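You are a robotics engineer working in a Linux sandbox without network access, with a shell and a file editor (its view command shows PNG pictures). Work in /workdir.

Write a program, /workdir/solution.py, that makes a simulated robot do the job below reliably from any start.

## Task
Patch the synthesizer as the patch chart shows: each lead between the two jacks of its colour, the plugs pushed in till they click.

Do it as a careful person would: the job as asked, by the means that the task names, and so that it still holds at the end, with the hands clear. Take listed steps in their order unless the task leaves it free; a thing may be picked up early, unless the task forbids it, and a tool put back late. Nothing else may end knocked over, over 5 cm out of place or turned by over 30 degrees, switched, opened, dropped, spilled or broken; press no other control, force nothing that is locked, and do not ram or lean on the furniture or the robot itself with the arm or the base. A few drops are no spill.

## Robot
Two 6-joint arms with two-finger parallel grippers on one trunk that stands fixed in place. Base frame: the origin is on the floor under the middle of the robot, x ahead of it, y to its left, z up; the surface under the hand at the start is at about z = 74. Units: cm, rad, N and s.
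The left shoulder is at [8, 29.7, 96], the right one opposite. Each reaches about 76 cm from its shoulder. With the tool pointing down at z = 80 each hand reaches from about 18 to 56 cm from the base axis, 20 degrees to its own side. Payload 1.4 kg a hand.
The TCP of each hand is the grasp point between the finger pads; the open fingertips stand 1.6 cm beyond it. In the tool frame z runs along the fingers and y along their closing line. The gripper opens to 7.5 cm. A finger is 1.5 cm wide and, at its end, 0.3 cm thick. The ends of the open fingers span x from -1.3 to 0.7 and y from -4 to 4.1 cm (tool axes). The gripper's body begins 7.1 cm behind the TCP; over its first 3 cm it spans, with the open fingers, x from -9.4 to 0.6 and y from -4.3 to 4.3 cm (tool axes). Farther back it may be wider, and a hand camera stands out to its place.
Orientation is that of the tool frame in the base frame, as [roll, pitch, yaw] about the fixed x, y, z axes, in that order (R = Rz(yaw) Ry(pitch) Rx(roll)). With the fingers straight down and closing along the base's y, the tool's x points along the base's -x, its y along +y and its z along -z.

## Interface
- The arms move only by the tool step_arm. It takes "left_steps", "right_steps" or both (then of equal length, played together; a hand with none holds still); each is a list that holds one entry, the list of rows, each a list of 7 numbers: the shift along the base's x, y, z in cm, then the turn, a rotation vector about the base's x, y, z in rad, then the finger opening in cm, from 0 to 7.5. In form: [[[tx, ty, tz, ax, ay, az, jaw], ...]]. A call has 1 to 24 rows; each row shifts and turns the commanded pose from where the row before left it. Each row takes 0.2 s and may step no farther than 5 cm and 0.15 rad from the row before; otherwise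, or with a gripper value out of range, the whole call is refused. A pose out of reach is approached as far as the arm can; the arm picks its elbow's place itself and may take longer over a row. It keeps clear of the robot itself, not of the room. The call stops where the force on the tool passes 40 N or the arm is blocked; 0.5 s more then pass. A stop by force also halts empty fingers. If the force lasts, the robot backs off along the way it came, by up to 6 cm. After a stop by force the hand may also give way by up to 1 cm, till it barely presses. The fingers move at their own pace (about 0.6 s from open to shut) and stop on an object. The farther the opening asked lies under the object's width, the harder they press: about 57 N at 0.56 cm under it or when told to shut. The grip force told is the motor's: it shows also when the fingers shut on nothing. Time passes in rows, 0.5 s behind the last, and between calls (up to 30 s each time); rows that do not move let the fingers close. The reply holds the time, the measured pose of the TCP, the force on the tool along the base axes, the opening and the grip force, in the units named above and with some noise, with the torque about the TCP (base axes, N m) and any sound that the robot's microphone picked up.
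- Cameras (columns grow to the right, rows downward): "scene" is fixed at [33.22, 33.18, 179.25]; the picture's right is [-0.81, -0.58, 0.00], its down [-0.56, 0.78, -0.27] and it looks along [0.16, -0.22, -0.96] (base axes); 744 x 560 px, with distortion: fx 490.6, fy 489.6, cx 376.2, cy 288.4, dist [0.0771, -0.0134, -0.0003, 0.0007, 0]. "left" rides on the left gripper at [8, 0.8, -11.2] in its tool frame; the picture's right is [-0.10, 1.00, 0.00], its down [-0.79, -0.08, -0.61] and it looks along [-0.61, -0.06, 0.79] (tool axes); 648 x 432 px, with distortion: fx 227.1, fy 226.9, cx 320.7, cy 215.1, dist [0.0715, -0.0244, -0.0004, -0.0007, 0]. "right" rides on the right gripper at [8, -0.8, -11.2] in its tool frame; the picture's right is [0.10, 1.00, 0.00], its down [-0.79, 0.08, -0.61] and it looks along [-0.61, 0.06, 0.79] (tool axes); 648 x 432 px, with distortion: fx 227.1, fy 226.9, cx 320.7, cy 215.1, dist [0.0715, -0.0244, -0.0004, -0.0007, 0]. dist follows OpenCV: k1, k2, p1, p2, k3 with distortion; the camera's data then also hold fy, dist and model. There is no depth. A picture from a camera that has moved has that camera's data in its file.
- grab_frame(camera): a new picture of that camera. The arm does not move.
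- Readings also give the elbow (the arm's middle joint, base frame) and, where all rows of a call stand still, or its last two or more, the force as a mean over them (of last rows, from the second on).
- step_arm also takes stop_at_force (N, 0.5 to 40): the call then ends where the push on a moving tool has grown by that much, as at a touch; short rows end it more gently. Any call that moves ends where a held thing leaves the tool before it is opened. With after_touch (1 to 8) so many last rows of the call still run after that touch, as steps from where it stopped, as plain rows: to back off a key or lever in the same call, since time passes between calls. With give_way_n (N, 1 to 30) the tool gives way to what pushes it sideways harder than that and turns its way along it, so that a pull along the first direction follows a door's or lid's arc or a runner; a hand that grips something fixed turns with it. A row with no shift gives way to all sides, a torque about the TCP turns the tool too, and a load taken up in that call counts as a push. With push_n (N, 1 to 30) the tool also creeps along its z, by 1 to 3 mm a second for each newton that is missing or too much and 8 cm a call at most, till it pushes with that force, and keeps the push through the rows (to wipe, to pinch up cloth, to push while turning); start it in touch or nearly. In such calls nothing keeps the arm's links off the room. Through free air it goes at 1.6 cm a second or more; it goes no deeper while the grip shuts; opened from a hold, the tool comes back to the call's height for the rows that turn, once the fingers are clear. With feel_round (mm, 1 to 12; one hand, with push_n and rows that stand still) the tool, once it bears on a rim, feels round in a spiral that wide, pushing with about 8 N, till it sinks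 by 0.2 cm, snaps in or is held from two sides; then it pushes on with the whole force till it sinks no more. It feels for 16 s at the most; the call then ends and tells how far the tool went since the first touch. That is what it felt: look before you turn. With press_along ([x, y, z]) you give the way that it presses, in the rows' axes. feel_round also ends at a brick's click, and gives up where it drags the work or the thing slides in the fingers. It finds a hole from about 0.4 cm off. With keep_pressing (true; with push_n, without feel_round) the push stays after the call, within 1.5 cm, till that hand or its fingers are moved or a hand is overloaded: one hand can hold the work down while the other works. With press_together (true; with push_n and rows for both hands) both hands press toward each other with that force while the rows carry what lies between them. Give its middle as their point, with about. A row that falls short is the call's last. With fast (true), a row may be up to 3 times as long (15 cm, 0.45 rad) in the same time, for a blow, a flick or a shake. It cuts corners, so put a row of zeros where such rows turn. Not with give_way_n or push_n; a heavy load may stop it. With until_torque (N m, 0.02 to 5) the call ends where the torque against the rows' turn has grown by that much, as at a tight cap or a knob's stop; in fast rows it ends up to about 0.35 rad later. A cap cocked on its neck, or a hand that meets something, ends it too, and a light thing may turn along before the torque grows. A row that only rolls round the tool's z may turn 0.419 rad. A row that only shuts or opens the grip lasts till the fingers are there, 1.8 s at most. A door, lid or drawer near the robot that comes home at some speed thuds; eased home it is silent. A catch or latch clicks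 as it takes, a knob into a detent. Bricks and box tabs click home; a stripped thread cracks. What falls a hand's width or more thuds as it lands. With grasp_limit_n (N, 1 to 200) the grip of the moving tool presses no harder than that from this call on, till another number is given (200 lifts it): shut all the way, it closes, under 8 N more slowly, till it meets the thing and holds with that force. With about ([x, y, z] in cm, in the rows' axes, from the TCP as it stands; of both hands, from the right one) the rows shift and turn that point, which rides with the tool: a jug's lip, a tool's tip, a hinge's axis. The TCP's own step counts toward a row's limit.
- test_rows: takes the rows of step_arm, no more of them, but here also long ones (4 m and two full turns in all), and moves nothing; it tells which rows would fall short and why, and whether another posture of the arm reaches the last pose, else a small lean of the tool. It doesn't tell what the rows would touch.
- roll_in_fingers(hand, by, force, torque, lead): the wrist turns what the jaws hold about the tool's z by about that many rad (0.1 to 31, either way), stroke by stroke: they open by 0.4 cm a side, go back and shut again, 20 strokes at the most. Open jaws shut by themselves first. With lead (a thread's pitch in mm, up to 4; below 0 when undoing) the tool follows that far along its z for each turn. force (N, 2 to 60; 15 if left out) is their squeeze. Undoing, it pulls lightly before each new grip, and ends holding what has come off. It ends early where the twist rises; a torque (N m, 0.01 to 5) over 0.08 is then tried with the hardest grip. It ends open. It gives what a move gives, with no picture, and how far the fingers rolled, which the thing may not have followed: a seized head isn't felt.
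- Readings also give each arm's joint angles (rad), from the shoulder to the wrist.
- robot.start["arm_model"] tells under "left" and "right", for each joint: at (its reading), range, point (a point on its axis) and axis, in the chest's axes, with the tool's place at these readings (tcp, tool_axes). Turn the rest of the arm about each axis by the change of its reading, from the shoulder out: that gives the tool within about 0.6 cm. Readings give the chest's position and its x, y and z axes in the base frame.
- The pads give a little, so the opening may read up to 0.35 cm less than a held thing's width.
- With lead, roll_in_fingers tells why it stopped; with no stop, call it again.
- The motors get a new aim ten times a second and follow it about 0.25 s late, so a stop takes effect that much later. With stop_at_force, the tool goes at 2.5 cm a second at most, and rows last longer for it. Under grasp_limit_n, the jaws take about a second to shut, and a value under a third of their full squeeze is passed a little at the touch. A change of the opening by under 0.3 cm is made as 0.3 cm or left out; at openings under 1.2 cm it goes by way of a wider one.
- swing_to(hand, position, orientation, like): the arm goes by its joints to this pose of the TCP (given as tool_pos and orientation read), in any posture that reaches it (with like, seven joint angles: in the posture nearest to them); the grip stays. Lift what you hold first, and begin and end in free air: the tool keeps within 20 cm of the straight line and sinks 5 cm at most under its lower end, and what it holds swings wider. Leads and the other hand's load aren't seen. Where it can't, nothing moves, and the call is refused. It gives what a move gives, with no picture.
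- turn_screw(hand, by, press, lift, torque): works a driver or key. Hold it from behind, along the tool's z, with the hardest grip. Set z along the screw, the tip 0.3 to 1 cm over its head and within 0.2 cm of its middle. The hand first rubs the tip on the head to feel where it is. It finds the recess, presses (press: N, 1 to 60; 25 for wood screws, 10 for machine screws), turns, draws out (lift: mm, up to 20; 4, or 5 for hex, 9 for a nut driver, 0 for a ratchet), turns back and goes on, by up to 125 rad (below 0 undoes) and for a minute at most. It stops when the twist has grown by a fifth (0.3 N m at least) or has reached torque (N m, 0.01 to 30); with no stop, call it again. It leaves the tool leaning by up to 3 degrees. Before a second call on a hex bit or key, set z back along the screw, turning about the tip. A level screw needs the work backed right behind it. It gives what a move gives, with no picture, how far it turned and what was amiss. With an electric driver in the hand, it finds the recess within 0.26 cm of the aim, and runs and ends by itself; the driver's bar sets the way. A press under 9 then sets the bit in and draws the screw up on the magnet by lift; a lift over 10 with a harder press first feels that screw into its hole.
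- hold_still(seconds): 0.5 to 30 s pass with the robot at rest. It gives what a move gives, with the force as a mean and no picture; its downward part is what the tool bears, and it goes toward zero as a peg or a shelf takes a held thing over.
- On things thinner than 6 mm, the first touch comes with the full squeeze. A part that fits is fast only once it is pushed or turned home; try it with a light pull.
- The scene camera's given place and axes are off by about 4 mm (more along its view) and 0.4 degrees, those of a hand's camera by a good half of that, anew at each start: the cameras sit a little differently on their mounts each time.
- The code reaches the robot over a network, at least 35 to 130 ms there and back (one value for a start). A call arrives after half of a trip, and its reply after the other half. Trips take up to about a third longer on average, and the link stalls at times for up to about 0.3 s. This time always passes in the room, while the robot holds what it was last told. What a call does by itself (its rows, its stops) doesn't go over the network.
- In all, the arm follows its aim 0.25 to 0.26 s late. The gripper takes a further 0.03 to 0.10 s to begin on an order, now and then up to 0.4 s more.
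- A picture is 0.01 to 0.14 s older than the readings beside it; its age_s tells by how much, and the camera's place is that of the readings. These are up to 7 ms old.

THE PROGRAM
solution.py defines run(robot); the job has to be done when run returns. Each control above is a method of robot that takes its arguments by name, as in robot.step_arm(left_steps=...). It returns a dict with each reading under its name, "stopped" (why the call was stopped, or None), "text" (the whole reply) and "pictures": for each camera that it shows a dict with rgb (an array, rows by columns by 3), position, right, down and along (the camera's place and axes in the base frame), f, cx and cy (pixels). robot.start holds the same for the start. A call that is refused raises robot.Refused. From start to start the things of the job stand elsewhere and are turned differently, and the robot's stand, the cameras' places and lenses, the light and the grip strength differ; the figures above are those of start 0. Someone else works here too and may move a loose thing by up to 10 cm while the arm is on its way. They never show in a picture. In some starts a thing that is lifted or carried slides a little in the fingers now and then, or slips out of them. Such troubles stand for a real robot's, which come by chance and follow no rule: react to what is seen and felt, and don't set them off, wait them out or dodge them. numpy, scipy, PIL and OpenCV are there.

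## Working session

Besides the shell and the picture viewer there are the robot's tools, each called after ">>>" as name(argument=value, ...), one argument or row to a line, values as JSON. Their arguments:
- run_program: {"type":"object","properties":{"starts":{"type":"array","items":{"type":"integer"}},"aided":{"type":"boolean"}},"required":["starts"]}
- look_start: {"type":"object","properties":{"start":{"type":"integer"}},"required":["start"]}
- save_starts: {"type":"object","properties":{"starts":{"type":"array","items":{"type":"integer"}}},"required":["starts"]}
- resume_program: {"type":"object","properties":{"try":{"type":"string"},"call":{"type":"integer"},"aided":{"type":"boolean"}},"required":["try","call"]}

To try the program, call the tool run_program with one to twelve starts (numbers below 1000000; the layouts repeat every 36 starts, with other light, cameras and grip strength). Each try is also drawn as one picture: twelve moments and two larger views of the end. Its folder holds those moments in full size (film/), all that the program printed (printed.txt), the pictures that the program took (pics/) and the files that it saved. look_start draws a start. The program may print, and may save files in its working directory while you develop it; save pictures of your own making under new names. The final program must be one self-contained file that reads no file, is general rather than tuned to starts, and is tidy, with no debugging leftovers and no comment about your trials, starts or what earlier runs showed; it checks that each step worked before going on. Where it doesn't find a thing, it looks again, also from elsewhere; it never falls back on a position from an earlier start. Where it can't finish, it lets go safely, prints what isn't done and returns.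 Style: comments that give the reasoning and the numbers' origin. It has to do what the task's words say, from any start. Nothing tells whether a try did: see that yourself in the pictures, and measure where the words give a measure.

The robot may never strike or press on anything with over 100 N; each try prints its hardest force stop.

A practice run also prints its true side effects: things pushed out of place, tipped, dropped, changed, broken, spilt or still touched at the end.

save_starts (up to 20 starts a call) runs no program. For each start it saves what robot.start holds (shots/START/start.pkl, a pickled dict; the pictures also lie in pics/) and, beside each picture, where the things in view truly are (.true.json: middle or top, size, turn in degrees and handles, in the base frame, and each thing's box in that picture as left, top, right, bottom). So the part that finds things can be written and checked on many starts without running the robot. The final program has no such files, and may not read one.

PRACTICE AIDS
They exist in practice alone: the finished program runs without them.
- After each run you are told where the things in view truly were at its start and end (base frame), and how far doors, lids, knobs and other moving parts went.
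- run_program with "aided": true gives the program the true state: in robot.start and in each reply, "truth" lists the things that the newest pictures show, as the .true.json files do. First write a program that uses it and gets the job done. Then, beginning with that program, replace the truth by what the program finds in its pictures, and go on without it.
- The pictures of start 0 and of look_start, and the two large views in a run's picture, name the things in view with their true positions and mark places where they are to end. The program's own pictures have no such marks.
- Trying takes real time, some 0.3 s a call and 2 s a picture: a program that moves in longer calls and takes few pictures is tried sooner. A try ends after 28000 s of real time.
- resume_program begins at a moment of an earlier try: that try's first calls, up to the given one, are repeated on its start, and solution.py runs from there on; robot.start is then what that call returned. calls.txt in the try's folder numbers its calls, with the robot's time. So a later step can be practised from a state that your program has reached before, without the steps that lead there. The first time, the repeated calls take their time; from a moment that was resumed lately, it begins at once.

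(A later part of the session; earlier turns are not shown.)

```bash
cd /workdir && cat dbg.py ev.sh seg.sh ed.py w3.py; ls runs | tail -15; ls runs/031_start36 | head -30
```

```text
import sys,pickle,time,os
sys.path.insert(0,'/workdir')
import numpy as np
np.set_printoptions(precision=2,suppress=True,linewidth=170)
class Wrap:
    """logs every call to log.txt"""
    def __init__(s,robot):
        s.r=robot; s.start=robot.start; s.Refused=robot.Refused; s.n=0; s.f=open('log.txt','w',buffering=1); s.truth=robot.start.get('truth'); s.t=0
        sys.stdout=s.f
    def __getattr__(s,name):
        def f(**kw):
            r=getattr(s.r,name)(**kw); s.n+=1
            if 'truth' in r: s.truth=r['truth']
            if 't' in r:
                s.t=r['t']
                ex={k[:40]:str(v)[:130] for k,v in r.items() if not any(k.endswith(e) for e in ['tool_pos','orientation','ft_force','wrist_torque','grip_width','grasp_force','joint angles','elbow',"tool's z of",'mean force']) and k not in ('text','t','pictures','truth','chest position','chest axes') and v is not None}
                hs=[h for h in ('left','right') if h+'_steps' in kw] or ['left','right']
                print(f"  #{s.n} {r['t']}",*[f"{h[0]}:{r[h+'_tool_pos']} F{r[h+'_ft_force']} w{r[h+'_grip_width']}" for h in hs],{k:v for k,v in kw.items() if 'steps' not in k} or '',ex or '')
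            else: print(f'  #{s.n}',name,kw)
            return r
        return f
def say(*a): print(*a,file=sys.__stdout__); print(*a)
def save(obj,name): pickle.dump(obj,open(name,'wb'))
def state(rig,robot,name,*more):
    save((robot.n,{n:{k:v for k,v in h.__dict__.items()} for n,h in rig.hands.items()},rig.scene_pose,more),name+'.pkl'); print('STATE',name,robot.n)
def restore(robot,f):
    import core
    n,hs,sp,more=pickle.load(open(f,'rb'))
    rig=object.__new__(core.Rig); rig.robot=robot; rig.scene_pose=sp; rig.hands={}; robot.n=n
    for k,d in hs.items(): h=object.__new__(core.Hand); h.__dict__=d; rig.hands[k]=h
    return (rig,)+more
def precal(rig,k):
    p,hs,rig.scene_pose=pickle.load(open(f'/workdir/cal{k}.pkl','rb'))
    for n,(o,m) in hs.items(): rig.hands[n].offsets,rig.hands[n].mount=o,m
    return p
def plugs(robot,colour):
    return sorted([np.array(t['centre']) for t in robot.truth if t['name']==colour+' plug'],key=lambda c:c[2])
def startno(): return int(os.getcwd().split('start')[-1])
def keep(view,name):
    import cv2
    save((view.pose,{k:v for k,v in view.picture.items()},getattr(view,'reading',None),getattr(getattr(view,'hand',None),'name',None)),name+'.view')
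def getview(f):
    import core
    pose,pic,reading,hand=pickle.load(open(f,'rb')); v=core.View(pic,pose); v.reading=reading; v.handname=hand; return v
def tile(ims,cols,out):
    import cv2
    H=max(i.shape[0] for i in ims); W=max(i.shape[1] for i in ims)
    ims=[cv2.copyMakeBorder(np.ascontiguousarray(i),0,H-i.shape[0],0,W-i.shape[1],0) for i in ims]
    while len(ims)%cols: ims.append(np.zeros_like(ims[0]))
    cv2.imwrite(out,np.vstack([np.hstack(ims[k:k+cols]) for k in range(0,len(ims),cols)])[...,::-1],[1,90])
def draw(im,view,plug,k=1,col=(0,255,255),off=(0,0)):
    import core,cv2
    s=object.__new__(core.Sight); s.view=view
    for u in (core.RIM@s.anchors(plug.middle[None],plug.way[None]))[0]:
        cv2.circle(im,tuple(int(round(x)) for x in ((u-off+.5)*k-.5)*16),8 if k<2 else 14,col,-1,cv2.LINE_AA,4)
def zoom(view,plugs,text='',half=50,k=3):
    import cv2
    c=np.clip(view.pixel(plugs[0].middle+plugs[0].way*0.9),half,np.array(view.rgb.shape[1::-1])-half).astype(int)-half
    im=cv2.resize(view.rgb[c[1]:c[1]+2*half,c[0]:c[0]+2*half],None,fx=k,fy=k,interpolation=cv2.INTER_CUBIC)
    for p,col in zip(plugs,[(0,255,255),(255,255,0),(255,0,0)]): draw(im,view,p,k,col,c)
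    cv2.putText(im,text,(3,12),0,0.42,(255,255,0),1); return im
def loadpic(f):
    import json,cv2
    p=json.load(open(f[:-4]+'.json')); p['rgb']=cv2.imread(f)[...,::-1].copy(); return p
ZOOMS=[]
def hook(robot):
    import core
    def trace(views,fits,guess):
        for v,(p,r) in zip(views,fits):
            ZOOMS.append(zoom(v,[p],f'#{robot.n} {v.hand.name[0] if v.hand else "s"} {r:.2f}',45,2.5))
            os.makedirs('z',exist_ok=True); import cv2; cv2.imwrite(f'z/{robot.n:04d}_{len(ZOOMS):03d}.jpg',ZOOMS[-1][...,::-1])
    core.trace=trace; core.mark=lambda job,c: dump(job,robot,c)
def dump(job,robot,name):
    r=job.rig.robot; job.rig.robot=None
    os.makedirs('st',exist_ok=True); save((robot.n,job),f'st/{robot.n}.pkl'); job.rig.robot=r; print('STATE',name,robot.n,[(h.name,h.hold) for h in job.hands],'t',robot.t,'real',round(time.time()-T0))
def undump(robot,f):
    n,job=pickle.load(open(f,'rb')); job.rig.robot=robot; robot.n=n; return job
T0=time.time()
def quick(robot,k):
    import core
    rig=core.Rig(robot); job=core.Job(rig); job.panel=precal(rig,k); job.chart=pickle.load(open(f'/workdir/data/{k}_chartpose.pkl','rb'))
    job.face=pickle.load(open(f'/workdir/data/{k if k<12 else 1}_face.pkl','rb'))
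    job.patch=dict(red=[(0,0),(1,2)],yellow=[(0,1),(3,0)],green=[(0,2),(2,2)],blue=[(1,1),(4,1)],pink=[(1,0),(2,0)],purple=[(2,1),(4,0)],orange=[(3,1),(5,2)],white=[(5,0),(4,2)])
    for n in rig.grey: rig.grey[n]=core.table_chroma(getview(f'/workdir/data/{k}_{n if n=="scene" else n+"0"}.view'),job.panel)
    return job
def picat(spec,n):
    import glob
    d='/workdir/runs/'+spec.replace('.','_start')
    pics=[f for f in sorted(glob.glob(d+'/pics/*.png'),key=lambda f:int(f.split('/')[-1].split('_')[0])) if '/000_' not in f]
    calls=[int(l.split()[0]) for l in open(d+'/calls.txt') if 'grab_frame' in l]
    k=next((i for i,c in enumerate(calls) if c>=int(n)),len(calls)-1)
    return pics[k] if len(pics)==len(calls) else (pics[k],len(pics),len(calls))
#!/bin/bash
# events only
for d in "$@"; do echo -n "== ${d##*start}"
grep -E "^STATE|lead:|come out|^PECK|^FORCED t|^pushed|^caught|^inspected|stopped': '[^s]|force on|heard': '[^s]|out of reach|not done|^stopped|again" $d/log.txt | awk '/^STATE/{if($2!=c){printf "\n[%s #%s t%d] ",substr($2,1,3),$3,$(NF-2)}; c=$2; n=$3; next} /^caught/{if($2<0.45)printf "c%s ",$2; next} /^PECK snap/{printf "S "; next} /^PECK/{printf "p"; next} /^  #/{s=$0; sub(/.*(stopped|heard|out of reach)/,"",s); match($0,/(heard|stopped|out of reach).*/); printf "<%s %s> ",$1,substr($0,RSTART,70); next} {s=$0; gsub(/ +/," ",s); printf "<#%s %s> ",n,substr(s,1,70)}'; echo; done
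#!/bin/bash
# seg.sh run.start from to
awk -v a=$2 -v b=$3 '/^  #/{n=substr($1,2)+0} n>=a&&n<=b' runs/${1/./_start}/log.txt | sed -E "s/ F\[[^]]*\]//g; s/, 'press_along': \[0, 0, -1\]//; s/  +/ /g; s/grab_frame \{'camera': '(.)[a-z]*'\}/pic \1/" | cut -c1-${4:-170}
def sub(f,a,b,n=1):
    f='/workdir/src/'+f; s=open(f).read(); assert s.count(a)>=1,(f,a); open(f,'w').write(s.replace(a,b) if n==0 else s.replace(a,b,n))
def block(f,start,end,new):
    f='/workdir/src/'+f; s=open(f).read(); i=s.index(start); j=s.index(end,i+len(start)) if end else len(s); open(f,'w').write(s[:i]+new+s[j:])
# rebuild views of a run from its job pickles
from dbg import *
from core import *
import glob,re,cv2
def jobat(spec,n):
    d='/workdir/runs/'+spec.replace('.','_start')
    ks=sorted(int(os.path.basename(f)[:-4]) for f in glob.glob(d+'/st/*.pkl'))
    k=max([k for k in ks if k<=int(n)] or ks[:1]); return pickle.load(open(f'{d}/st/{k}.pkl','rb'))[1]
def viewat(spec,n,job=None):
    job=job or jobat(spec,n); f=picat(spec,n); name=f.split('_')[-1][:-4]; v=View(loadpic(f)); v.grey=job.rig.grey[name]
    if name=='scene': return job,v.moved(job.rig.scene_pose)
    h=job.rig.hands[name]; v.hand=h; v.jaw=h.width; v.reading=v.pose*h.given_mount.inverse(); v.tool=h.true(v.reading)
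    return job,v.moved(v.tool*h.mount)
def crop(v,centre,half,k,gamma=0.7):
    c=np.clip(v.pixel(centre),half,np.array(v.rgb.shape[1::-1])-half).astype(int)-half
    im=cv2.resize(v.rgb[c[1]:c[1]+2*half,c[0]:c[0]+2*half],None,fx=k,fy=k,interpolation=cv2.INTER_CUBIC)
    return np.uint8(255*(im/255.)**gamma),c
if __name__=='__main__':
    ims=[]
    for a in sys.argv[1:]:
        spec,ns=a.split(':')
        for n in ns.split(','):
            job,v=viewat(spec,n); p=v.hand.plug.under(v.tool)
            im,c=crop(v,p.middle+2*p.way,40,5); draw(im,v,p,5,(0,255,255),c); cv2.putText(im,f'{spec} #{n}',(3,14),0,0.5,(255,255,0),1); ims.append(im)
    tile(ims,4,'v/a.jpg')
030_start46
030_start47
030_start48
031_start36
031_start38
031_start40
031_start41
031_start46
031_start48
031_start49
031_start50
031_start51
031_start52
031_start54
031_start55
calls.txt
film
film.png
log.txt
pics
printed.txt
solution.py
st
z
```

```bash
cd /workdir && cat src/c_plug.py
```

```text
# ---------------------------------------------------------------- plugs in pictures
# Measured on close pictures: a pin 3 cm long and 0.6 thick, a barrel 3 cm long and 1.4 thick,
# then a tapered sleeve of 1.2 cm.

PIN_LENGTH, TO_MIDDLE, BARREL_RADIUS = 3.0, 4.5, 0.7

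# Each lead's chroma (red against green, yellow against blue, in log units) beside the table's.
HUES = {'red': (0.67, 0.46), 'orange': (0.40, 0.74), 'yellow': (0.12, 0.87), 'green': (-0.39, 0.17),
        'blue': (-0.23, -0.60), 'purple': (0.27, -0.37), 'pink': (0.33, 0.02), 'white': (0.03, 0.04)}
TO_TONES = np.array([[1, 1, 1], [1, -1, 0], [1, 1, -2]]) / np.array([[3], [2 ** .5], [6 ** .5]])


class Plug:
    """A plug by the middle of its barrel and the way that its pin points."""

    def __init__(self, middle, way):
        self.middle, self.way = np.asarray(middle, float), unit(way)

    @property
    def tip(self):
        return self.middle + TO_MIDDLE * self.way

    @property
    def cable_end(self):
        return self.middle - 2.7 * self.way

    def under(self, pose):
        return Plug(pose.at(self.middle), pose.R @ self.way)

    def frame(self, side):
        """Origin at the tip, z along the pin, y as near as may be to `side`."""
        x = unit(np.cross(side, self.way))
        return Pose(self.tip, np.array([x, np.cross(self.way, x), self.way]).T)


def tones(rgb):
    """Log brightness and chroma."""
    return cv2.transform(np.log(rgb.astype(np.float32) + 10), TO_TONES)


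def hue_of(chroma):
    return min(HUES, key=lambda name: norm(chroma - HUES[name]))


def likeness(tone, colour, ground, strict):
    """From 0 to 1, how much pixels look like the lead; ground is the tone of what lies behind."""
    chroma, hue = tone[..., 1:], np.array(HUES[colour], np.float32)
    if colour == 'white':
        pale = np.clip(2 - np.linalg.norm(chroma - hue, axis=-1) / (0.13 if strict else 0.2), 0, 1)
        return pale * np.clip((tone[..., 0] - ground) / 0.25, 0, 1)
    along = chroma @ hue / (hue @ hue)
    aside = np.abs(chroma @ np.array([-hue[1], hue[0]]) / (hue @ hue)) / np.maximum(along, 0.1)
    return np.clip(along / 0.3 - 1, 0, 1) * np.clip(2 - aside / (0.25 if strict else 0.45), 0, 1)


def probe_weights():
    """Points of a plug's outline and inside as mixes of the pixels of three places on its axis
    (0.3, 3 and 6 cm from the tip) and of steps of 1 cm aside, ahead and ahead as foreshortened."""
    def mix(s, aside=0., ahead=0., bulge=0., place=1.):
        t = (s - 0.3) / 2.7 if s < 3 else (s - 3) / 3
        share = [1 - t, t, 0] if s < 3 else [0, 1 - t, t]
        return np.outer([place, aside, ahead, bulge], share).ravel()

    rim = [(0.3, 0, 0.3, 0, 0, 1)] * 2    # from the tip, aside, ahead, bulge, normal aside, normal ahead
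    for k in (1, -1):
        rim += [(0.3, 0.21 * k, 0.21, 0, 0.7 * k, 0.7)]
        rim += [(s, 0.3 * k, 0, 0, k, 0) for s in (0.5, 1., 1.5, 2.1)]
        rim += [(3., a * k, 0, (0.49 - a * a) ** .5, 0.2 * k, 1) for a in (0.42, 0.52)]
        rim += [(s, 0.7 * k, 0, 0, k, 0) for s in (3.2, 3.6, 4.1, 4.6, 5.2, 5.8)]
        rim += [(6., a * k, 0, -(0.49 - a * a) ** .5, 0.2 * k, -1) for a in (0.52, 0.58)]
        rim += [(7., 0.32 * k, 0, 0, k, 0)]
    fill = [(s, a, 1) for s in (3.3, 4.1, 4.9, 5.7) for a in (-0.45, 0, 0.45)] + [(6.7, 0, 1), (7.3, 0, 1)]
    fill += [(s, a, -1) for s in (3.3, 4.5, 5.7) for a in (-1.05, 1.05)]
    fill += [(s, 0, -2) for s in (0.6, 1.2, 1.8)] + [(7.2, a, -1) for a in (-0.7, 0.7)]
    return (np.array([r[0] for r in rim]), np.array([mix(*r[:4]) for r in rim]),
            np.array([mix(r[0], r[4], r[5], place=0) for r in rim]),
            np.array([f[0] for f in fill]), np.array([mix(*f[:2]) for f in fill]), np.array([f[2] for f in fill]))


RIM_AT, RIM, RIM_NORMAL, FILL_AT, FILL, FILL_SIGN = probe_weights()


def probe(image, uv):
    uv = np.clip(uv, -9, 9999).astype(np.float32)
    return cv2.remap(image, uv[..., 0], uv[..., 1], cv2.INTER_LINEAR, borderMode=cv2.BORDER_REPLICATE)


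class Sight:
    """Rates poses of a plug on one picture, by the edges along its outline and by its colour."""
    rim = fill = slice(None)    # the probes in use
    full_edge = 0.7             # the contrast from which an edge counts in full

    def __init__(self, view, colour, near, strict=False):
        self.view = view
        self.scale = view.f[0] / max(view.pose.local(near)[2], 3)
        self.tone = tones(cv2.GaussianBlur(view.rgb, (0, 0), 0.6)) - np.float32([0, *view.grey])
        self.sharp = self.tone * np.float32([1, 1.3, 1.3])
        self.soft = cv2.GaussianBlur(self.sharp, (0, 0), max(0.6, 0.12 * self.scale))
        ring = near + 3 * np.array([view.pose.R @ level(a) for a in np.arange(0, 6.2, 0.1)])
        self.around = probe(self.tone, view.pixel(ring[None]))[0]
        self.like = likeness(self.tone, colour, np.percentile(self.around[:, 0], 60), strict).astype(np.float32)

    def anchors(self, middles, ways):
        axis = middles[:, None] + ways[:, None] * (TO_MIDDLE - np.array([0.3, 3., 6.]))[:, None]
        ray = unit(axis - self.view.pose.p)
        aside = unit(np.cross(ways[:, None], ray))
        at, right, ahead = self.view.pixel(np.stack([axis, axis + 0.5 * aside, axis + 0.5 * np.cross(ray, aside)]))
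        slant = np.abs((ray * ways[:, None]).sum(-1, keepdims=True))
        return np.concatenate([at, 2 * (right - at), 2 * (ahead - at), 2 * (ahead - at) * slant], 1)

    def edges(self, anchors, fine):
        reach = max(0.9 / self.scale, 0.07) if fine else max(1.2 / self.scale, 0.2)
        image = self.sharp if fine else self.soft
        inner, outer = (probe(image, (RIM + k * reach * RIM_NORMAL)[self.rim] @ anchors) for k in (-1, 1))
        return np.sqrt(0.7 * np.minimum(np.linalg.norm(inner - outer, axis=-1) / self.full_edge, 1))

    def rate(self, middles, ways, fine=True):
        anchors, sign = self.anchors(middles, ways), FILL_SIGN[self.fill]
        colour = probe(self.like, FILL[self.fill] @ anchors) @ (sign / (sign > 0).sum())
        return self.edges(anchors, fine).mean(1) + 0.5 * colour

    def chroma(self, plug):
        uv = FILL[FILL_SIGN > 0] @ self.anchors(plug.middle[None], plug.way[None])
        return np.median(probe(self.tone, uv)[0, :, 1:], 0)


class HeldSight(Sight):
    """For a plug between fingers; `shown` is the stretch, in cm from its tip, that they leave free."""

    def __init__(self, view, colour, near, shown):
        super().__init__(view, colour, near)
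        self.rim = (RIM_AT >= shown[0]) & (RIM_AT <= shown[1])
        self.fill = (FILL_AT >= shown[0]) & (FILL_AT <= shown[1])
        self.own = self.like
        if colour == 'white':
            # Its shaded side is a grey with faint edges: lighter than the fingers, unlike the wall.
            light = self.around[:, 0] > np.percentile(self.around[:, 0], 70) - 0.4
            apart = self.tone - np.median(self.around[light], 0)
            self.own, self.full_edge = np.clip(apart[..., 0] / 0.2 + 4.5, 0, 1), 0.25
            self.like = self.own * np.clip(np.linalg.norm(apart * np.float32([1, 2, 2]), axis=-1) / 0.15 - 0.3, 0, 1)

    def edges(self, anchors, fine):
        """The barrel's edges count only with its colour inside them, lest they cling to a finger's."""
        own = probe(self.own, (RIM - (0.15 if fine else 0.2) * RIM_NORMAL)[self.rim] @ anchors)
        return super().edges(anchors, fine) * np.where(RIM_AT[self.rim] < PIN_LENGTH, 1, 0.2 + 0.8 * own)


def end_ratings(view, colour, plug, shifts):
    """How clearly the pin's round end and the barrel's front show, if they are shifted by so
    much along the picture of the plug's axis."""
    tone = tones(cv2.GaussianBlur(view.rgb, (0, 0), 0.5)) - np.float32([0, *view.grey])

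    def at(point, aside, ahead):
        axes = Plug(point, point - view.pose.p).frame(plug.way).R
        return probe(tone, view.pixel(point + (shifts[:, None] + ahead)[..., None] * axes[:, 1]
                                      + aside[:, None] * axes[:, 0]))

    def contrast(inner, outer, full):
        return np.minimum(np.linalg.norm((inner - outer) * [1, 1.5, 1.5], axis=-1) / full, 1)

    # The pin: an edge round its end, and edges on both sides that stop there.
    end, arc = plug.tip - 0.3 * plug.way, rad(np.arange(-60, 61, 20))
    cap = contrast(*(at(end, r * np.sin(arc), r * np.cos(arc)) for r in (0.2, 0.41)), 0.5)
    side, steps = np.array([-1, 1, -1, 1]), np.array([0, 0, 0.3, 0.3])
    before, beyond = (contrast(*(at(end, r * side, ahead) for r in (0.2, 0.41)), 0.5) for ahead in (-steps, steps + 0.4))
    pin = (0.5 * np.sqrt(cap) + 0.5 * cap).mean(1) + 0.4 * (before - beyond).mean(1)
    # The barrel: its colour ends at the rim of its front, which shows as an ellipse.
    front, aside = plug.tip - PIN_LENGTH * plug.way, np.array([-0.55, -0.45, -0.2, 0, 0.2, 0.45, 0.55])
    rim = np.sqrt(BARREL_RADIUS ** 2 - aside ** 2) * abs(unit(front - view.pose.p) @ plug.way)
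    inner, outer = at(front, aside, rim - 0.1), at(front, aside, rim + 0.1)
    if colour == 'white':
        ground = np.median(at(front, aside, rim - 0.7)[len(shifts) // 2, :, 0]) - 0.45
        barrel = np.sqrt(contrast(inner, outer, 0.4)) * likeness(inner, colour, ground, False)
    else:
        hue = np.float32(HUES[colour])
        barrel = (np.clip((inner - outer)[..., 1:] @ hue / (0.8 * hue @ hue), 0, 1)
                  * likeness(at(front, aside, rim - 0.25), colour, 0, False))
    return pin, barrel.mean(1)


def end_shifts(views, colour, plug):
    """By how much a held plug's tip and its barrel's front lie farther along in the pictures of
    the hand's own camera than thought, or None if a cable hides them."""
    shifts = np.arange(-1, 1.001, 0.025)
    pin, barrel = np.mean([end_ratings(view, colour, plug, shifts) for view in views], 0)
    tips = shifts[:, None] - 0.09    # blur makes the bright pin look this much longer
    merit = pin[:, None] + barrel - 0.02 * (shifts / 0.3) ** 2 - 0.02 * ((tips - shifts) / 0.12) ** 2
    i, j = np.unravel_index(merit.argmax(), merit.shape)
    log('ends', len(views), tips[i].round(2), shifts[j].round(2), pin[i].round(2), barrel[j].round(2))
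    return (tips[i, 0], shifts[j]) if barrel[j] > (0.68 if colour == 'white' else 0.45) else None


def doubts(shift, lean, shift_axes=np.eye(3), lean_axes=np.eye(3)):
    """Standard deviations of a plug's middle (cm) and of its way (rad) along the columns of the axes."""
    return np.block([[shift_axes * shift, np.zeros((3, 3))], [np.zeros((3, 3)), lean_axes * lean]])


def ray_axes(view, point):
    """Axes of which the third runs from the camera to the point."""
    return Plug(point, point - view.pose.p).frame(view.pose.R[:, 0]).R


def fit_plug(sights, guess, doubt, tries=5000):
    """The plug's pose that suits all sights and the guess best, and its mean rating. Many poses
    are drawn round the guess; the best are then mixed, which follows the long ridge in depth."""
    rng = np.random.default_rng(0)

    def poses(z):
        x = z @ doubt.T
        return guess.middle + x[:, :3], unit(guess.way + x[:, 3:])

    def merit(z, fine):
        return sum(sight.rate(*poses(z), fine) for sight in sights) - 0.006 * (z ** 2).sum(1)

    z = rng.normal(size=(tries, 6)) * 1.2
    jitter = np.array([0.3] * 3 + [0.1] * 3) / np.maximum(np.linalg.norm(doubt, axis=0), [0.3] * 3 + [0.1] * 3)
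    for k in range(16):
        best = z[np.argsort(-merit(z, k > 4))[:40 if k < 6 else 20]]
        a, b, c = best[rng.integers(len(best), size=(3, 400))]
        z = np.vstack([best, a + (b - c) * rng.uniform(0, 0.9, (400, 1))
                       + rng.normal(size=(400, 6)) * jitter * 0.75 ** k])
    middle, way = poses(best[:5].mean(0, keepdims=True))
    return Plug(middle[0], way[0]), float(np.mean([sight.rate(middle, way)[0] for sight in sights]))
```

```bash
cd /workdir && for k in 36 38 41 48 54 55; do echo "== $k"; grep -E "^STATE|^PECK|^inspected|^taken|lead:" runs/031_start$k/log.txt | awk '/^STATE/{c=$2; n=$3; next} {gsub(/ +/," "); gsub(/last error.*/,""); print c, n, $0}' | awk '/taken/{t=$0; next} /PECK [0-9]/{if(t)print t; t=""; printf "%s", (p?"":$1" "$2" "); p=1; $1="";$2="";$3=""; printf "%s;", $0; next} {if(p){print ""; print}else if($0!~/snap/)print; p=0}' | cut -c1-330; done
```

```text
== 36
green 63 taken 1.28 [1.97 0. 4.82] [0.47 0. 0.88] [1.91 0. 4.81]
green 85    0 [ 0.17 0.1 -0.94];   1 [-0.08 0.02 0.42];   2 [ 0.09 0.07 -1.51];
green 85 PECK snap 0 [-0.18 0.13 -3.11]
green 142 inspected 0.96 [1.58 0.65 4.8 ] [1.87 0.05 4.84] [0.52 0.03 0.85] [ 0.47 -0. 0.88]
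orange 240 taken 1.26 [ 1.64 -0.32 4.89] [ 0.42 -0. 0.91] [1.73 0. 4.9 ]
orange 251    0 [ 0.09 -0.05 -1.55];red 320 taken 1.26 [ 1.85 -0.32 4.99] [ 0.42 -0. 0.91] [1.73 0. 4.9 ]
   0 [ 0.07 -0.01 -0.97];   1 [0.08 0.1 0.32];   2 [ 0.02 0.01 -0.73];   3 [0.09 0.04 0.51];   4 [-0.12 0.01 -1.89];red 401 taken 1.26 [ 1.67 -0.32 4.96] [ 0.43 -0. 0.91] [1.73 0. 4.9 ]
   0 [-0.02 -0.1 -0.38];   1 [0.03 0.03 0.09];   2 [-0.33 0.06 -0.12];   3 [ 0. -0.08 -0.13];   4 [-0.16 0.27 0.02];   5 [-0.17 -0.19 0.01];   6 [-0.56 0.1 -0.17];   7 [0.37 0.02 0.01];
red 412 red lead: the plug does not click into OSC PITCH
red 477 inspected 1.08 [ 2.48 -0.35 4.28] [ 1.32 -0.32 4.41] [ 0.49 -0.07 0.87] [0.17 0. 0.99]
blue 522 taken 1.26 [ 1.57 -0.32 4.93] [0.42 0. 0.91] [1.73 0. 4.9 ]
blue 545    0 [ 0.09 -0.04 -1.9 ];blue 568 taken 1.26 [ 1.7 -0.32 4.86] [ 0.42 -0. 0.91] [1.73 0. 4.9 ]
   0 [ 0.39 -0.02 -2.06];white 632 taken 1.26 [1.92 0.05 4.92] [ 0.43 -0. 0.9 ] [1.73 0. 4.9 ]
   0 [-0.07 -0.06 -0.11];   1 [ 0.01 -0.03 -0.06];   2 [ 0.04 0.04 -0.95];   3 [0.01 0.07 0.6 ];   4 [-0.08 0.04 -0.96];   5 [-0.09 -0.19 0.57];   6 [-0.47 0.07 0.15];   7 [ 0.34 0.08 -0.04];
white 656 white lead: the plug does not click into AMP IN
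white 727 inspected 0.88 [2.46 0.43 4.67] [1.79 0.05 4.79] [ 0.67 -0.03 0.75] [0.43 0. 0.9 ]
white 727    0 [-0.03 -0.2 -0.14];   1 [ 0.09 0.01 -2.81];white 760 taken 1.28 [1.7 0.05 4.9 ] [ 0.42 -0. 0.91] [1.73 0. 4.9 ]
   0 [ 0.25 0.04 -2.45];yellow 818 taken 1.26 [ 1.68 -0.32 5.01] [ 0.42 -0. 0.91] [1.73 0. 4.9 ]
   0 [ 0.03 -0. -1.03];   1 [-0.18 0.02 0.28];   2 [ 0.22 0.09 -0. ];   3 [0.09 0.05 0.01];   4 [-0.24 0.33 0.01];   5 [-0.02 -0.26 -0.04];   6 [-0.52 0.11 0.07];   7 [ 0.4 0.12 -0.03];
yellow 841 yellow lead: the plug does not click into ENV GATE
yellow 910 inspected 1.09 [ 1.77 -0.28 4.81] [ 1.64 -0.33 4.64] [ 0.48 -0.01 0.88] [0.44 0. 0.9 ]
yellow 910    0 [-0.16 -0.1 -0.09];
yellow 910 PECK snap 1 [-0.13 -0.05 -3.39]
yellow 934 taken 1.28 [ 1.67 -0.33 4.99] [0.42 0. 0.91] [1.73 0. 4.9 ]
yellow 945    0 [ 0.06 -0.01 -1.73];purple 996 taken 1.26 [ 1.91 -0.33 4.74] [ 0.49 -0. 0.87] [1.97 0. 4.77]
   0 [ 0.18 -0.05 -2.66];
purple 1053 inspected 1.15 [ 2.61 -0.71 4.72] [ 1.86 -0.33 4.84] [0.51 0.01 0.86] [0.48 0. 0.88]
pink 1118 taken 1.28 [2.22 0.05 4.71] [0.52 0. 0.86] [2.09 0. 4.7 ]
pink 1144    0 [-0.1 -0.27 -0.02];
pink 1144 PECK snap 1 [ 0.02 0.13 -3.31]
pink 1166 taken 1.26 [1.86 0.05 4.75] [ 0.51 -0. 0.86] [2.09 0. 4.7 ]
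pink 1177    0 [ 0.29 0.24 -0.01];   1 [ 0.35 0.01 -0.04];
pink 1177 PECK snap 2 [ 0.41 0.13 -3.19]
== 38
green 61 taken 1.27 [1.67 0. 4.86] [ 0.42 -0. 0.91] [1.73 0. 4.9 ]
green 83    0 [-0.14 0.04 -0.73];   1 [-0.13 -0.03 0.7 ];   2 [-0.23 0.03 -1.3 ];
green 83 PECK snap 0 [-0.12 0.03 -2.99]
green 140 inspected 1.12 [2.14 0.58 5.01] [1.78 0.12 4.87] [0.49 0.02 0.87] [ 0.43 -0. 0.9 ]
green 150 taken 1.25 [1.65 0.12 4.9 ] [ 0.43 -0. 0.9 ] [1.73 0. 4.9 ]
green 160    0 [-0.11 -0.06 0.39];
green 160 PECK snap 1 [-0.14 0.02 -3.21]
orange 243 taken 1.28 [ 1.8 -0.25 4.91] [ 0.42 -0. 0.91] [1.73 0. 4.9 ]
orange 254    0 [ 0.34 -0.07 -1.88];
red 325 PECK snap 0 [-0.19 0.06 -3.03]
purple 686 inspected 1.16 [ 1.97 -0.5 5.05] [ 1.79 -0.22 4.91] [ 0.44 -0.01 0.9 ] [ 0.43 -0. 0.9 ]
purple 696 taken 1.25 [ 1.63 -0.22 4.88] [ 0.42 -0. 0.91] [1.73 0. 4.9 ]
purple 706    0 [ 0.18 -0.02 -0.93];   1 [-0.12 -0.04 0.38];
purple 706 PECK snap 2 [-0.24 -0.08 -3.2 ]
pink 762 taken 1.27 [1.68 0.12 4.88] [ 0.42 -0. 0.91] [1.73 0. 4.9 ]
pink 786    0 [ 0.16 -0.05 0.21];   1 [-0.01 -0.04 -0.1 ];
pink 786 PECK snap 2 [-0.19 0. -3.23]
pink 815 taken 1.27 [1.74 0.11 4.86] [ 0.42 -0. 0.91] [1.73 0. 4.9 ]
pink 826    0 [0.37 0.01 0.08];   1 [ 0.18 0.04 -0.2 ];   2 [ 0.02 -0.01 0.13];   3 [0.43 0.08 0.07];   4 [ 0.04 0.1 -0.16];   5 [-0.15 -0.22 0.15];   6 [-0.23 0.01 -1.5 ];
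== 41
green 79 taken 1.27 [1.72 0. 4.95] [0.42 0. 0.91] [1.73 0. 4.9 ]
green 99    0 [ 0.07 -0.05 -1.45];
green 99 PECK snap 0 [-0.06 -0.08 -3.23]
green 143 inspected 1.03 [ 1.46 -0.48 4.92] [ 1.66 -0.18 4.89] [ 0.45 -0. 0.9 ] [0.42 0. 0.91]
orange 185 orange lead: the left hand cannot reach [ 44. 10. 149.]
orange 188 orange lead: the left hand cannot reach [ 44. 10. 149.]
orange 190 orange lead: the left hand cannot reach [ 44. 10. 149.]
orange 260 taken 1.27 [ 1.71 -0.16 4.81] [ 0.42 -0. 0.91] [1.73 0. 4.9 ]
orange 271    0 [ 0.08 -0.04 -2.38];
red 361 PECK snap 0 [-0.14 -0.1 -3.31]
red 375 taken 1.27 [ 1.65 -0.15 4.84] [0.42 0. 0.91] [1.73 0. 4.9 ]
red 386    0 [-0.46 -0.47 -0.15];   1 [-0.14 0.39 0.05];   2 [-0.71 0.21 -0.1 ];   3 [ 0.11 -0.1 -0.89];   4 [-0.18 0.11 0.47];   5 [-0.09 -0.28 0.05];   6 [-0.44 0.04 -0.04];   7 [ 0.35 -0.1 -1.55];blue 488 taken 1.26 [ 1.72 -0.15 4.8 ] [ 0.43 -0. 0.9 ] [1.73 0. 4.9 ]
   0 [ 0.11 -0.06 -1.08];   1 [-0.2 0.04 0.48];   2 [-0.2 0.09 0.04];   3 [ 0.22 -0.1 0.01];   4 [-0.14 0.27 -0.02];   5 [-0.08 -0.34 -0.02];   6 [-0.5 0.06 -0.01];   7 [ 0.4 -0.02 -0.99];
blue 510 blue lead: the plug does not click into FILTER IN
blue 580 inspected 1.09 [ 1.76 -0.02 4.93] [ 1.53 -0.11 4.25] [ 0.48 -0.01 0.87] [0.35 0. 0.94]
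blue 580    0 [-0.17 0.03 -0.13];
blue 580 PECK snap 1 [ 0.25 -0.12 -3.28]
white 655 taken 1.27 [1.72 0. 4.8 ] [ 0.42 -0. 0.91] [1.73 0. 4.9 ]
white 675    0 [-0.15 -0.04 -0.1 ];   1 [ 0.05 -0.08 -2.69];white 705 taken 1.26 [1.66 0. 4.81] [0.42 0. 0.91] [1.73 0. 4.9 ]
   0 [-0.06 -0.05 -0.17];   1 [ 0.06 -0.04 -1.75];
yellow 790 PECK snap 0 [-0.12 -0.16 -3.17]
yellow 804 taken 1.26 [ 1.81 -0.14 4.84] [0.45 0. 0.89] [1.85 0. 4.84]
yellow 815    0 [ 0.25 -0.04 -1.25];
purple 882 PECK snap 0 [-0.18 -0.19 -3.5 ]
purple 908 inspected 1.08 [ 2.08 -0.72 4.79] [ 1.99 -0.14 4.65] [ 0.54 -0.03 0.84] [ 0.53 -0. 0.85]
purple 917 taken 1.27 [ 2.14 -0.14 4.63] [ 0.53 -0. 0.85] [2.15 0. 4.67]
purple 928    0 [ 0.18 -0.05 -2.67];
purple 928 PECK snap 0 [-0.02 -0.07 -3.33]
== 48
green 61 taken 1.25 [1.71 0. 4.87] [0.42 0. 0.91] [1.73 0. 4.9 ]
green 86    0 [-0.16 0.01 0.25];   1 [-0.05 0.07 -1.57];
green 86 PECK snap 0 [-0.07 0.08 -3.17]
green 135 inspected 1.05 [1.43 0.3 4.88] [1.93 0.22 4.86] [0.41 0.01 0.91] [ 0.43 -0. 0.9 ]
orange 210 taken 1.27 [1.71 0.22 4.88] [0.42 0. 0.91] [1.73 0. 4.9 ]
orange 234    0 [-0.34 0.06 -0.54];   1 [-0.05 0. 0.82];   2 [-0.39 0.04 -1.11];   3 [0.19 0.05 0.81];   4 [-0.37 0.03 -1.32];
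orange 301 PECK snap 0 [-0.11 0.01 -3.16]
red 339 taken 1.27 [1.75 0.21 4.87] [ 0.42 -0. 0.91] [1.73 0. 4.9 ]
red 362    0 [-0.12 -0.05 0.23];
red 362 PECK snap 1 [-0.05 0.06 -3.25]
red 383 taken 1.25 [1.81 0.2 4.94] [0.43 0. 0.91] [1.73 0. 4.9 ]
red 392    0 [-0.1 0.04 0.07];   1 [-0. 0.02 0.05];   2 [-0.27 0.02 -0.06];   3 [0.18 0.02 0.11];   4 [-0.17 0.04 0.05];   5 [-0.32 -0.26 -0.02];   6 [-0.48 0.07 -0.69];   7 [0.94 0.02 0.35];
red 392 red lead: the plug does not click into OSC PITCH
red 458 inspected 1.09 [1.44 0.09 4.89] [2.64 0.24 4.26] [ 0.46 -0.02 0.89] [0.65 0. 0.76]
blue 504 taken 1.25 [1.75 0.2 4.86] [0.43 0. 0.9 ] [1.73 0. 4.9 ]
blue 529    0 [ 0.04 -0.05 0.26];   1 [ 0.03 0.02 -1.94];blue 559 taken 1.27 [1.68 0.2 4.93] [ 0.42 -0. 0.91] [1.73 0. 4.9 ]
   0 [-0.09 -0.05 0.04];   1 [-0. -0.05 0.02];
blue 570 PECK snap 2 [ 0.01 0.07 -3.12]
white 624 taken 1.27 [1.62 0.2 4.89] [0.42 0. 0.91] [1.73 0. 4.9 ]
white 648    0 [-0.11 0.01 -1.59];
white 682 PECK snap 0 [ 0.01 0.11 -3.35]
yellow 723 taken 1.27 [1.79 0.2 4.98] [ 0.43 -0. 0.9 ] [1.73 0. 4.9 ]
yellow 747    0 [-0.01 -0.07 0.47];
yellow 747 PECK snap 1 [ 0.08 -0.02 -3.36]
yellow 768 taken 1.27 [1.52 0.21 4.89] [ 0.42 -0. 0.91] [1.73 0. 4.9 ]
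yellow 779    0 [0.06 0.06 0.01];
yellow 779 PECK snap 1 [-0.11 0.12 -3.12]
purple 850 taken 1.27 [1.75 0.21 4.94] [0.43 0. 0.9 ] [1.73 0. 4.9 ]
purple 875    0 [ 0.11 -0.02 0.3 ];   1 [-0.02 0.04 -1.52];
purple 915 inspected 1.08 [1.71 0.31 4.45] [1.74 0.21 5. ] [ 0.47 -0.02 0.88] [ 0.42 -0. 0.91]
purple 925 taken 1.27 [1.7 0.21 4.95] [ 0.42 -0. 0.91] [1.73 0. 4.9 ]
purple 935    0 [0.11 0.02 0.24];
purple 935 PECK snap 1 [ 0.1 0.1 -3.28]
pink 982 taken 1.25 [1.92 0.21 4.89] [0.43 0. 0.91] [1.73 0. 4.9 ]
pink 1006    0 [ 0.13 -0.06 0.27];
pink 1006 PECK snap 1 [ 0.02 -0.04 -3.26]
== 54
green 60 taken 1.26 [1.72 0. 4.89] [0.42 0. 0.91] [1.73 0. 4.9 ]
green 81    0 [-0.21 0.06 -1.45];
green 81 PECK snap 0 [-0.26 0.05 -3.08]
green 125 inspected 1.08 [1.76 0.82 5.03] [1.68 0.14 4.89] [ 0.45 -0. 0.89] [ 0.42 -0. 0.91]
green 135 taken 1.28 [1.68 0.14 4.8 ] [ 0.42 -0. 0.91] [1.73 0. 4.9 ]
green 145    0 [-0.13 -0.23 0.19];
green 145 PECK snap 1 [-0.05 -0.01 -3.19]
orange 195 taken 1.26 [2.09 0. 4.67] [ 0.52 -0. 0.86] [2.09 0. 4.7 ]
orange 218    0 [ 0.19 -0.05 -1.83];orange 241 taken 1.26 [ 2.03 -0.01 4.68] [0.51 0. 0.86] [2.09 0. 4.7 ]
   0 [-0.03 -0.02 -0.08];   1 [-0. 0.07 0.13];   2 [-0.36 0. 0.04];   3 [-0.03 -0.07 -1.93];red 321 taken 1.26 [1.75 0.14 4.96] [0.42 0. 0.91] [1.73 0. 4.9 ]
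   0 [-0. -0.15 0.38];
red 343 PECK snap 1 [-0.04 -0.05 -3.33]
blue 449 taken 1.27 [ 1.8 -0.02 4.86] [ 0.49 -0. 0.87] [1.97 0. 4.77]
blue 460    0 [ 0.24 -0.08 -2.64];white 516 taken 1.27 [1.73 0.14 4.93] [0.43 0. 0.9 ] [1.73 0. 4.9 ]
   0 [-0.16 -0.03 0.39];   1 [-0.01 0.02 -1.59];white 568 taken 1.26 [1.79 0.14 4.97] [ 0.43 -0. 0.9 ] [1.73 0. 4.9 ]
   0 [-0.16 -0.04 0.26];
white 577 PECK snap 1 [ 0.08 0.12 -3.44]
yellow 624 taken 1.26 [ 1.94 -0.02 4.74] [0.47 0. 0.88] [1.91 0. 4.81]
yellow 645    0 [ 0.03 -0.01 -0.02];   1 [-0.18 -0.05 0.13];   2 [-0.21 0.12 0.01];   3 [ 0.27 0.01 -0.03];   4 [ 0.2 0.09 -0.12];   5 [-0.02 -0.21 0.18];   6 [-0.05 -0. -1.57];
yellow 725 PECK snap 0 [ 0.07 -0.04 -3.27]
purple 832 inspected 1.13 [1.95 0.81 4.75] [1.8 0.14 4.82] [0.47 0.04 0.88] [ 0.42 -0. 0.91]
purple 842 taken 1.28 [1.76 0.14 4.97] [ 0.43 -0. 0.9 ] [1.73 0. 4.9 ]
purple 852    0 [-0.05 -0.03 0.02];   1 [-0.1 0.05 0.11];
purple 852 PECK snap 2 [ 0.05 -0.03 -3.53]
pink 905 taken 1.28 [1.79 0.14 4.94] [0.43 0. 0.91] [1.73 0. 4.9 ]
pink 927    0 [ 0.08 -0.08 0.12];   1 [ 0.21 -0.02 0.14];
pink 927 PECK snap 2 [ 0.06 -0.02 -3.27]
pink 955 taken 1.26 [1.66 0.13 4.97] [0.43 0. 0.9 ] [1.73 0. 4.9 ]
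pink 966    0 [0.02 0.06 0.01];   1 [ 0.17 -0.07 0.11];
pink 966 PECK snap 2 [ 0.08 0.02 -3.22]
== 55
green 61 taken 1.27 [1.63 0. 4.87] [ 0.42 -0. 0.91] [1.73 0. 4.9 ]
green 81    0 [-0.28 0.01 -1.14];   1 [0.03 0.04 0.83];   2 [-0.3 0.01 -0.8 ];   3 [ 0.02 -0.03 0.86];   4 [-0.17 0.23 0.39];   5 [-0.32 -0.32 0.04];   6 [-0.59 -0.02 0.01];   7 [ 0.29 0. -0.07];
green 81 green lead: the plug does not click into SEQ TICK
green 148 inspected 1.07 [1.69 0.12 5.18] [1.38 0.07 5.2 ] [0.48 0.01 0.88] [0.46 0. 0.89]
green 148    0 [-0.01 0.04 -1.6 ];
green 148 PECK snap 0 [-0.03 0.06 -3.22]
green 194 inspected 1.12 [1.78 0.6 5.51] [1.75 0.1 4.94] [0.45 0.01 0.9 ] [0.42 0. 0.91]
green 203 taken 1.27 [1.7 0.1 4.97] [ 0.42 -0. 0.91] [1.73 0. 4.9 ]
green 213    0 [-0.21 0.02 0.34];
green 213 PECK snap 1 [-0.09 0.1 -3.18]
orange 261 taken 1.27 [1.65 0. 4.88] [ 0.42 -0. 0.91] [1.73 0. 4.9 ]
orange 284    0 [-0.12 0.08 -0.22];   1 [ 0.27 -0.04 -2.85];
orange 325 PECK snap 0 [-0.35 -0.11 -3.15]
red 366 taken 1.27 [2.07 0.1 4.8 ] [ 0.5 -0. 0.87] [2.03 0. 4.74]
red 388    0 [-0.12 0. 0.13];   1 [ 0.02 -0.13 0.09];   2 [-0.14 0.08 -0.11];   3 [ 0.11 -0.04 0.13];
red 388 PECK snap 4 [ 0.28 0.18 -3.16]
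red 434 taken 1.27 [2.08 0.1 4.83] [ 0.5 -0. 0.86] [2.03 0. 4.74]
red 445    0 [-0.1 -0.05 0.12];   1 [ 0.33 -0.03 0.09];
red 445 red lead: the plug gives way in the fingers
red 470 inspected 1.16 [ 2.11 -0.14 4.95] [3.36 0.1 3.46] [ 0.53 -0.06 0.85] [0.82 0. 0.58]
red 470    0 [-0.04 -0.02 -0.01];
red 470 PECK snap 1 [ 0.68 0.07 -3.13]
white 653 taken 1.27 [1.7 0.1 4.89] [ 0.41 -0. 0.91] [1.73 0. 4.9 ]
white 663    0 [-0.15 0.04 -2.27];
yellow 735 PECK snap 0 [ 0.03 -0.04 -3.46]
yellow 749 taken 1.24 [ 1.65 -0.18 4.82] [0.42 0. 0.91] [1.73 0. 4.9 ]
yellow 760    0 [ 0.13 -0.04 -0.98];   1 [-0.03 0.01 0.39];   2 [-0.33 0.03 0.04];
yellow 760 PECK snap 3 [-0.11 -0.09 -3.24]
purple 870 inspected 1.09 [ 2.11 -0.39 4.77] [ 1.59 -0.18 4.86] [ 0.47 -0. 0.88] [ 0.42 -0. 0.91]
pink 933 taken 1.27 [1.77 0.1 4.96] [0.42 0. 0.91] [1.73 0. 4.9 ]
pink 956    0 [-0.43 0. -2.85];pink 979 taken 1.27 [1.52 0.09 5.04] [ 0.42 -0. 0.91] [1.73 0. 4.9 ]
   0 [ 0.3 -0.12 0.16];   1 [ 0.2 0.06 -0.3 ];   2 [-0.26 0.02 -1.09];   3 [ 0.16 -0. 0.78];   4 [-0.58 0.1 -2.4 ];
```

```bash
cd /workdir && ./seg.sh 031.36 252 272 200; echo; for k in 36 38 41 48 54 55 40 46 50 51; do grep -E "^push |^PECK|^pushed" runs/031_start$k/log.txt | awk '/^push /{printf "%s:%s ",$2,$3; next} /^PECK snap/{print "SNAP"; next} /^pushed/{print "   again", $3; next} {gsub(/last error.*/,""); gsub(/ +/," "); print}' | grep -v "^10:[-0-9.]* \(20:[-0-9.]* \)\?\(27:[-0-9.]* \)\?SNAP" | awk -v k=$k '{print k, $0}'; done | awk '{ if ($0 ~ /again/) printf " -> %s", $3; else printf "\n%s", $0}' | awk '{n=split($0,a,"]"); z=a[1]; sub(/.* /,"",z); if (z+0<-0.45) print}' | cut -c1-100
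```

```text
 #252 380.4 l:[46.26, -2.63, 93.91] w1.26 r:[36.44, -34.28, 108.48] w2.99 
 #253 pic l
synth [31, 31] 0.16
ends 1 [-0.01] -0.15 0.88 0.97
 #254 382.3 l:[45.94, -2.31, 88.82] w1.26 
 #255 pic l
drift 35 [-0.04 -0.07 0.02]
ends 2 [0.04] 0.03 0.79 0.94
 #256 383.4 l:[46.11, -2.44, 87.19] w1.26 
 #257 pic l
drift 35 [ 0.01 -0.07 0.1 ]
ends 3 [0.01] 0.0 0.71 0.94
 #258 384.6 l:[46.04, -2.45, 85.46] w1.26 
 #259 386.6 l:[46.08, -2.49, 83.61] w1.26 {'push_n': 10} 
push 10 1.86
 #260 388.6 l:[46.02, -2.51, 83.26] w1.26 {'push_n': 20} 
push 20 2.21
 #261 390.6 l:[46.04, -2.47, 82.96] w1.26 {'push_n': 27} 
push 27 2.52
 #262 pic l
drift 26 [ 0.13 -0.11 0.61]
PECK 0 [ 0.09 -0.05 -1.55] last error [-0.08 -0. -1.68]
 #263 392.2 l:[46.11, -2.57, 83.39] w1.26 {'push_n': 1} 
 #264 393.4 l:[46.09, -2.55, 83.18] w2.26 
 #265 394.2 l:[45.99, -2.45, 83.52] w2.26 
 #266 395.0 l:[46.06, -2.54, 83.76] w2.26 
 #267 396.2 l:[46.05, -2.55, 83.74] w1.28 
 #268 399.2 l:[45.99, -2.46, 81.69] w1.28 {'push_n': 27} {'heard': 'snap'}
pushed again snap
 #269 400.6 l:[46.04, -2.57, 82.2] w1.28 {'push_n': 1} 
 #270 401.8 l:[46.13, -2.49, 82.17] w2.77 
 #271 404.0 l:[46.05, -2.52, 98.02] w2.77 
STATE red 271 [('left', None), ('right', None)] t 404.0 real 927
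 #272 407.6 l:[41.69, 40.49, 110.73] w2.77 r:[26.16, -47.32, 105.95] w2.99 

36 PECK 0 [ 0.17 0.1 -0.94] 
36 PECK 2 [ 0.09 0.07 -1.51] 
36 10:1.86 20:2.21 27:2.52 PECK 0 [ 0.09 -0.05 -1.55]  -> snap
36 10:1.76 20:1.93 27:2.09 PECK 0 [ 0.07 -0.01 -0.97] 
36 10:1.51 20:1.69 27:1.79 PECK 2 [ 0.02 0.01 -0.73] 
36 10:1.88 20:2.61 27:2.9 PECK 4 [-0.12 0.01 -1.89]  -> snap
36 10:2.1 20:2.47 27:3.06 PECK 0 [ 0.39 -0.02 -2.06]  -> snap
36 10:1.55 20:1.76 27:1.89 PECK 2 [ 0.04 0.04 -0.95] 
36 10:1.49 20:1.76 27:1.95 PECK 4 [-0.08 0.04 -0.96] 
36 10:2.14 20:2.79 27:3.72 PECK 1 [ 0.09 0.01 -2.81]  -> snap
36 10:1.83 20:2.16 27:3.11 PECK 0 [ 0.25 0.04 -2.45]  -> snap
36 10:1.66 20:1.91 27:2.06 PECK 0 [ 0.03 -0. -1.03] 
36 10:2.01 20:2.24 27:2.36 PECK 0 [ 0.06 -0.01 -1.73]  -> snap
36 10:2.18 20:3.11 27:3.3 PECK 0 [ 0.18 -0.05 -2.66]  -> snap
38 PECK 0 [-0.14 0.04 -0.73] 
38 10:1.52 20:1.72 27:2.67 PECK 0 [ 0.34 -0.07 -1.88]  -> snap
38 10:1.5 20:1.63 27:1.87 PECK 0 [ 0.18 -0.02 -0.93] 
41 PECK 0 [ 0.07 -0.05 -1.45] 
41 10:1.95 20:2.63 27:3.27 PECK 0 [ 0.08 -0.04 -2.38]  -> snap
41 10:1.43 20:1.63 27:1.79 PECK 3 [ 0.11 -0.1 -0.89] 
41 10:1.53 20:2.19 27:2.46 PECK 7 [ 0.35 -0.1 -1.55]  -> snap
41 10:1.54 20:1.75 27:1.96 PECK 0 [ 0.11 -0.06 -1.08] 
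41 10:1.8 20:2.1 27:2.32 PECK 7 [ 0.4 -0.02 -0.99] 
41 10:2.23 20:3.5 27:3.69 PECK 1 [ 0.05 -0.08 -2.69]  -> snap
41 10:1.82 20:2.46 27:2.73 PECK 1 [ 0.06 -0.04 -1.75]  -> snap
41 10:1.75 20:1.95 27:2.14 PECK 0 [ 0.25 -0.04 -1.25]  -> snap
41 10:2.18 20:3.47 27:3.7 PECK 0 [ 0.18 -0.05 -2.67]  -> 
48 PECK 1 [-0.05 0.07 -1.57] 
48 10:1.12 PECK 0 [-0.34 0.06 -0.54] 
48 10:1.43 20:1.86 27:2.03 PECK 2 [-0.39 0.04 -1.11] 
48 10:1.41 20:2.06 27:2.24 PECK 4 [-0.37 0.03 -1.32]  -> snap
48 10:1.4 20:1.53 PECK 6 [-0.48 0.07 -0.69] 
48 10:1.84 20:2.59 27:2.87 PECK 1 [ 0.03 0.02 -1.94]  -> snap
48 10:1.62 20:2.31 27:2.53 PECK 0 [-0.11 0.01 -1.59]  -> snap
48 10:1.82 20:2.36 27:2.58 PECK 1 [-0.02 0.04 -1.52]  -> snap
54 PECK 0 [-0.21 0.06 -1.45] 
54 10:2.02 20:2.64 27:2.84 PECK 0 [ 0.19 -0.05 -1.83]  -> snap
54 10:1.95 20:2.49 27:2.81 PECK 3 [-0.03 -0.07 -1.93]  -> snap
54 10:2.13 20:2.73 27:3.44 PECK 0 [ 0.24 -0.08 -2.64]  -> snap
54 10:1.81 20:2.33 27:2.67 PECK 1 [-0.01 0.02 -1.59]  -> snap
54 10:1.43 20:1.64 27:2.66 PECK 6 [-0.05 -0. -1.57]  -> snap
55 PECK 0 [-0.28 0.01 -1.14] 
55 10:1.93 20:2.66 27:3.88 PECK 1 [ 0.27 -0.04 -2.85]  -> snap
55 10:1.9 20:2.39 27:2.99 PECK 0 [-0.15 0.04 -2.27]  -> snap
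55 10:1.58 20:1.74 27:1.9 PECK 0 [ 0.13 -0.04 -0.98] 
55 10:1.73 20:2.36 27:3.1 PECK 0 [-0.43 0. -2.85]  -> snap
55 10:1.32 20:1.82 27:2.13 PECK 2 [-0.26 0.02 -1.09] 
40 PECK 0 [-0.01 0.09 -1.56] 
40 10:1.93 20:2.49 27:2.71 PECK 0 [-0.01 0.06 -1.83]  -> snap
46 PECK 0 [-0.22 0.05 -1.39] 
46 10:1.25 PECK 0 [-0.18 0.03 -0.87] 
46 10:1.74 20:2.31 27:2.66 PECK 0 [-0.29 0.04 -1.59]  -> snap
46 10:1.87 20:2.57 27:3.52 PECK 0 [ 0.02 0.01 -2.66]  -> snap
50 10:1.49 20:1.61 27:1.86 PECK 1 [ 0.03 0.04 -0.92] 
50 10:2.04 20:2.33 27:3.17 PECK 0 [ 0.16 0.07 -2.42]  -> snap
50 10:2.23 20:3.5 27:3.56 PECK 1 [-0.15 0.03 -3.04]  -> 
50 10:1.92 20:2.87 27:3.38 PECK 1 [ 0.39 0. -2.45]  -> 
50 10:2.18 20:3.33 27:3.46 PECK 0 [-0.18 0.07 -3.03]  -> 
51 PECK 1 [ 0.09 0.04 -1.49] 
51 10:1.7 20:1.88 27:2.04 PECK 0 [ 0.24 -0.04 -1.14] 
51 10:2.01 20:2.41 27:2.83 PECK 0 [-0.14 -0.02 -2.03]  -> snap
51 10:1.92 20:2.28 27:2.63 PECK 0 [ 0.19 -0.03 -1.83]  -> snap
51 10:1.61 20:1.82 27:2.12 PECK 3 [ 0.03 0.01 -1.66]  -> snap
```

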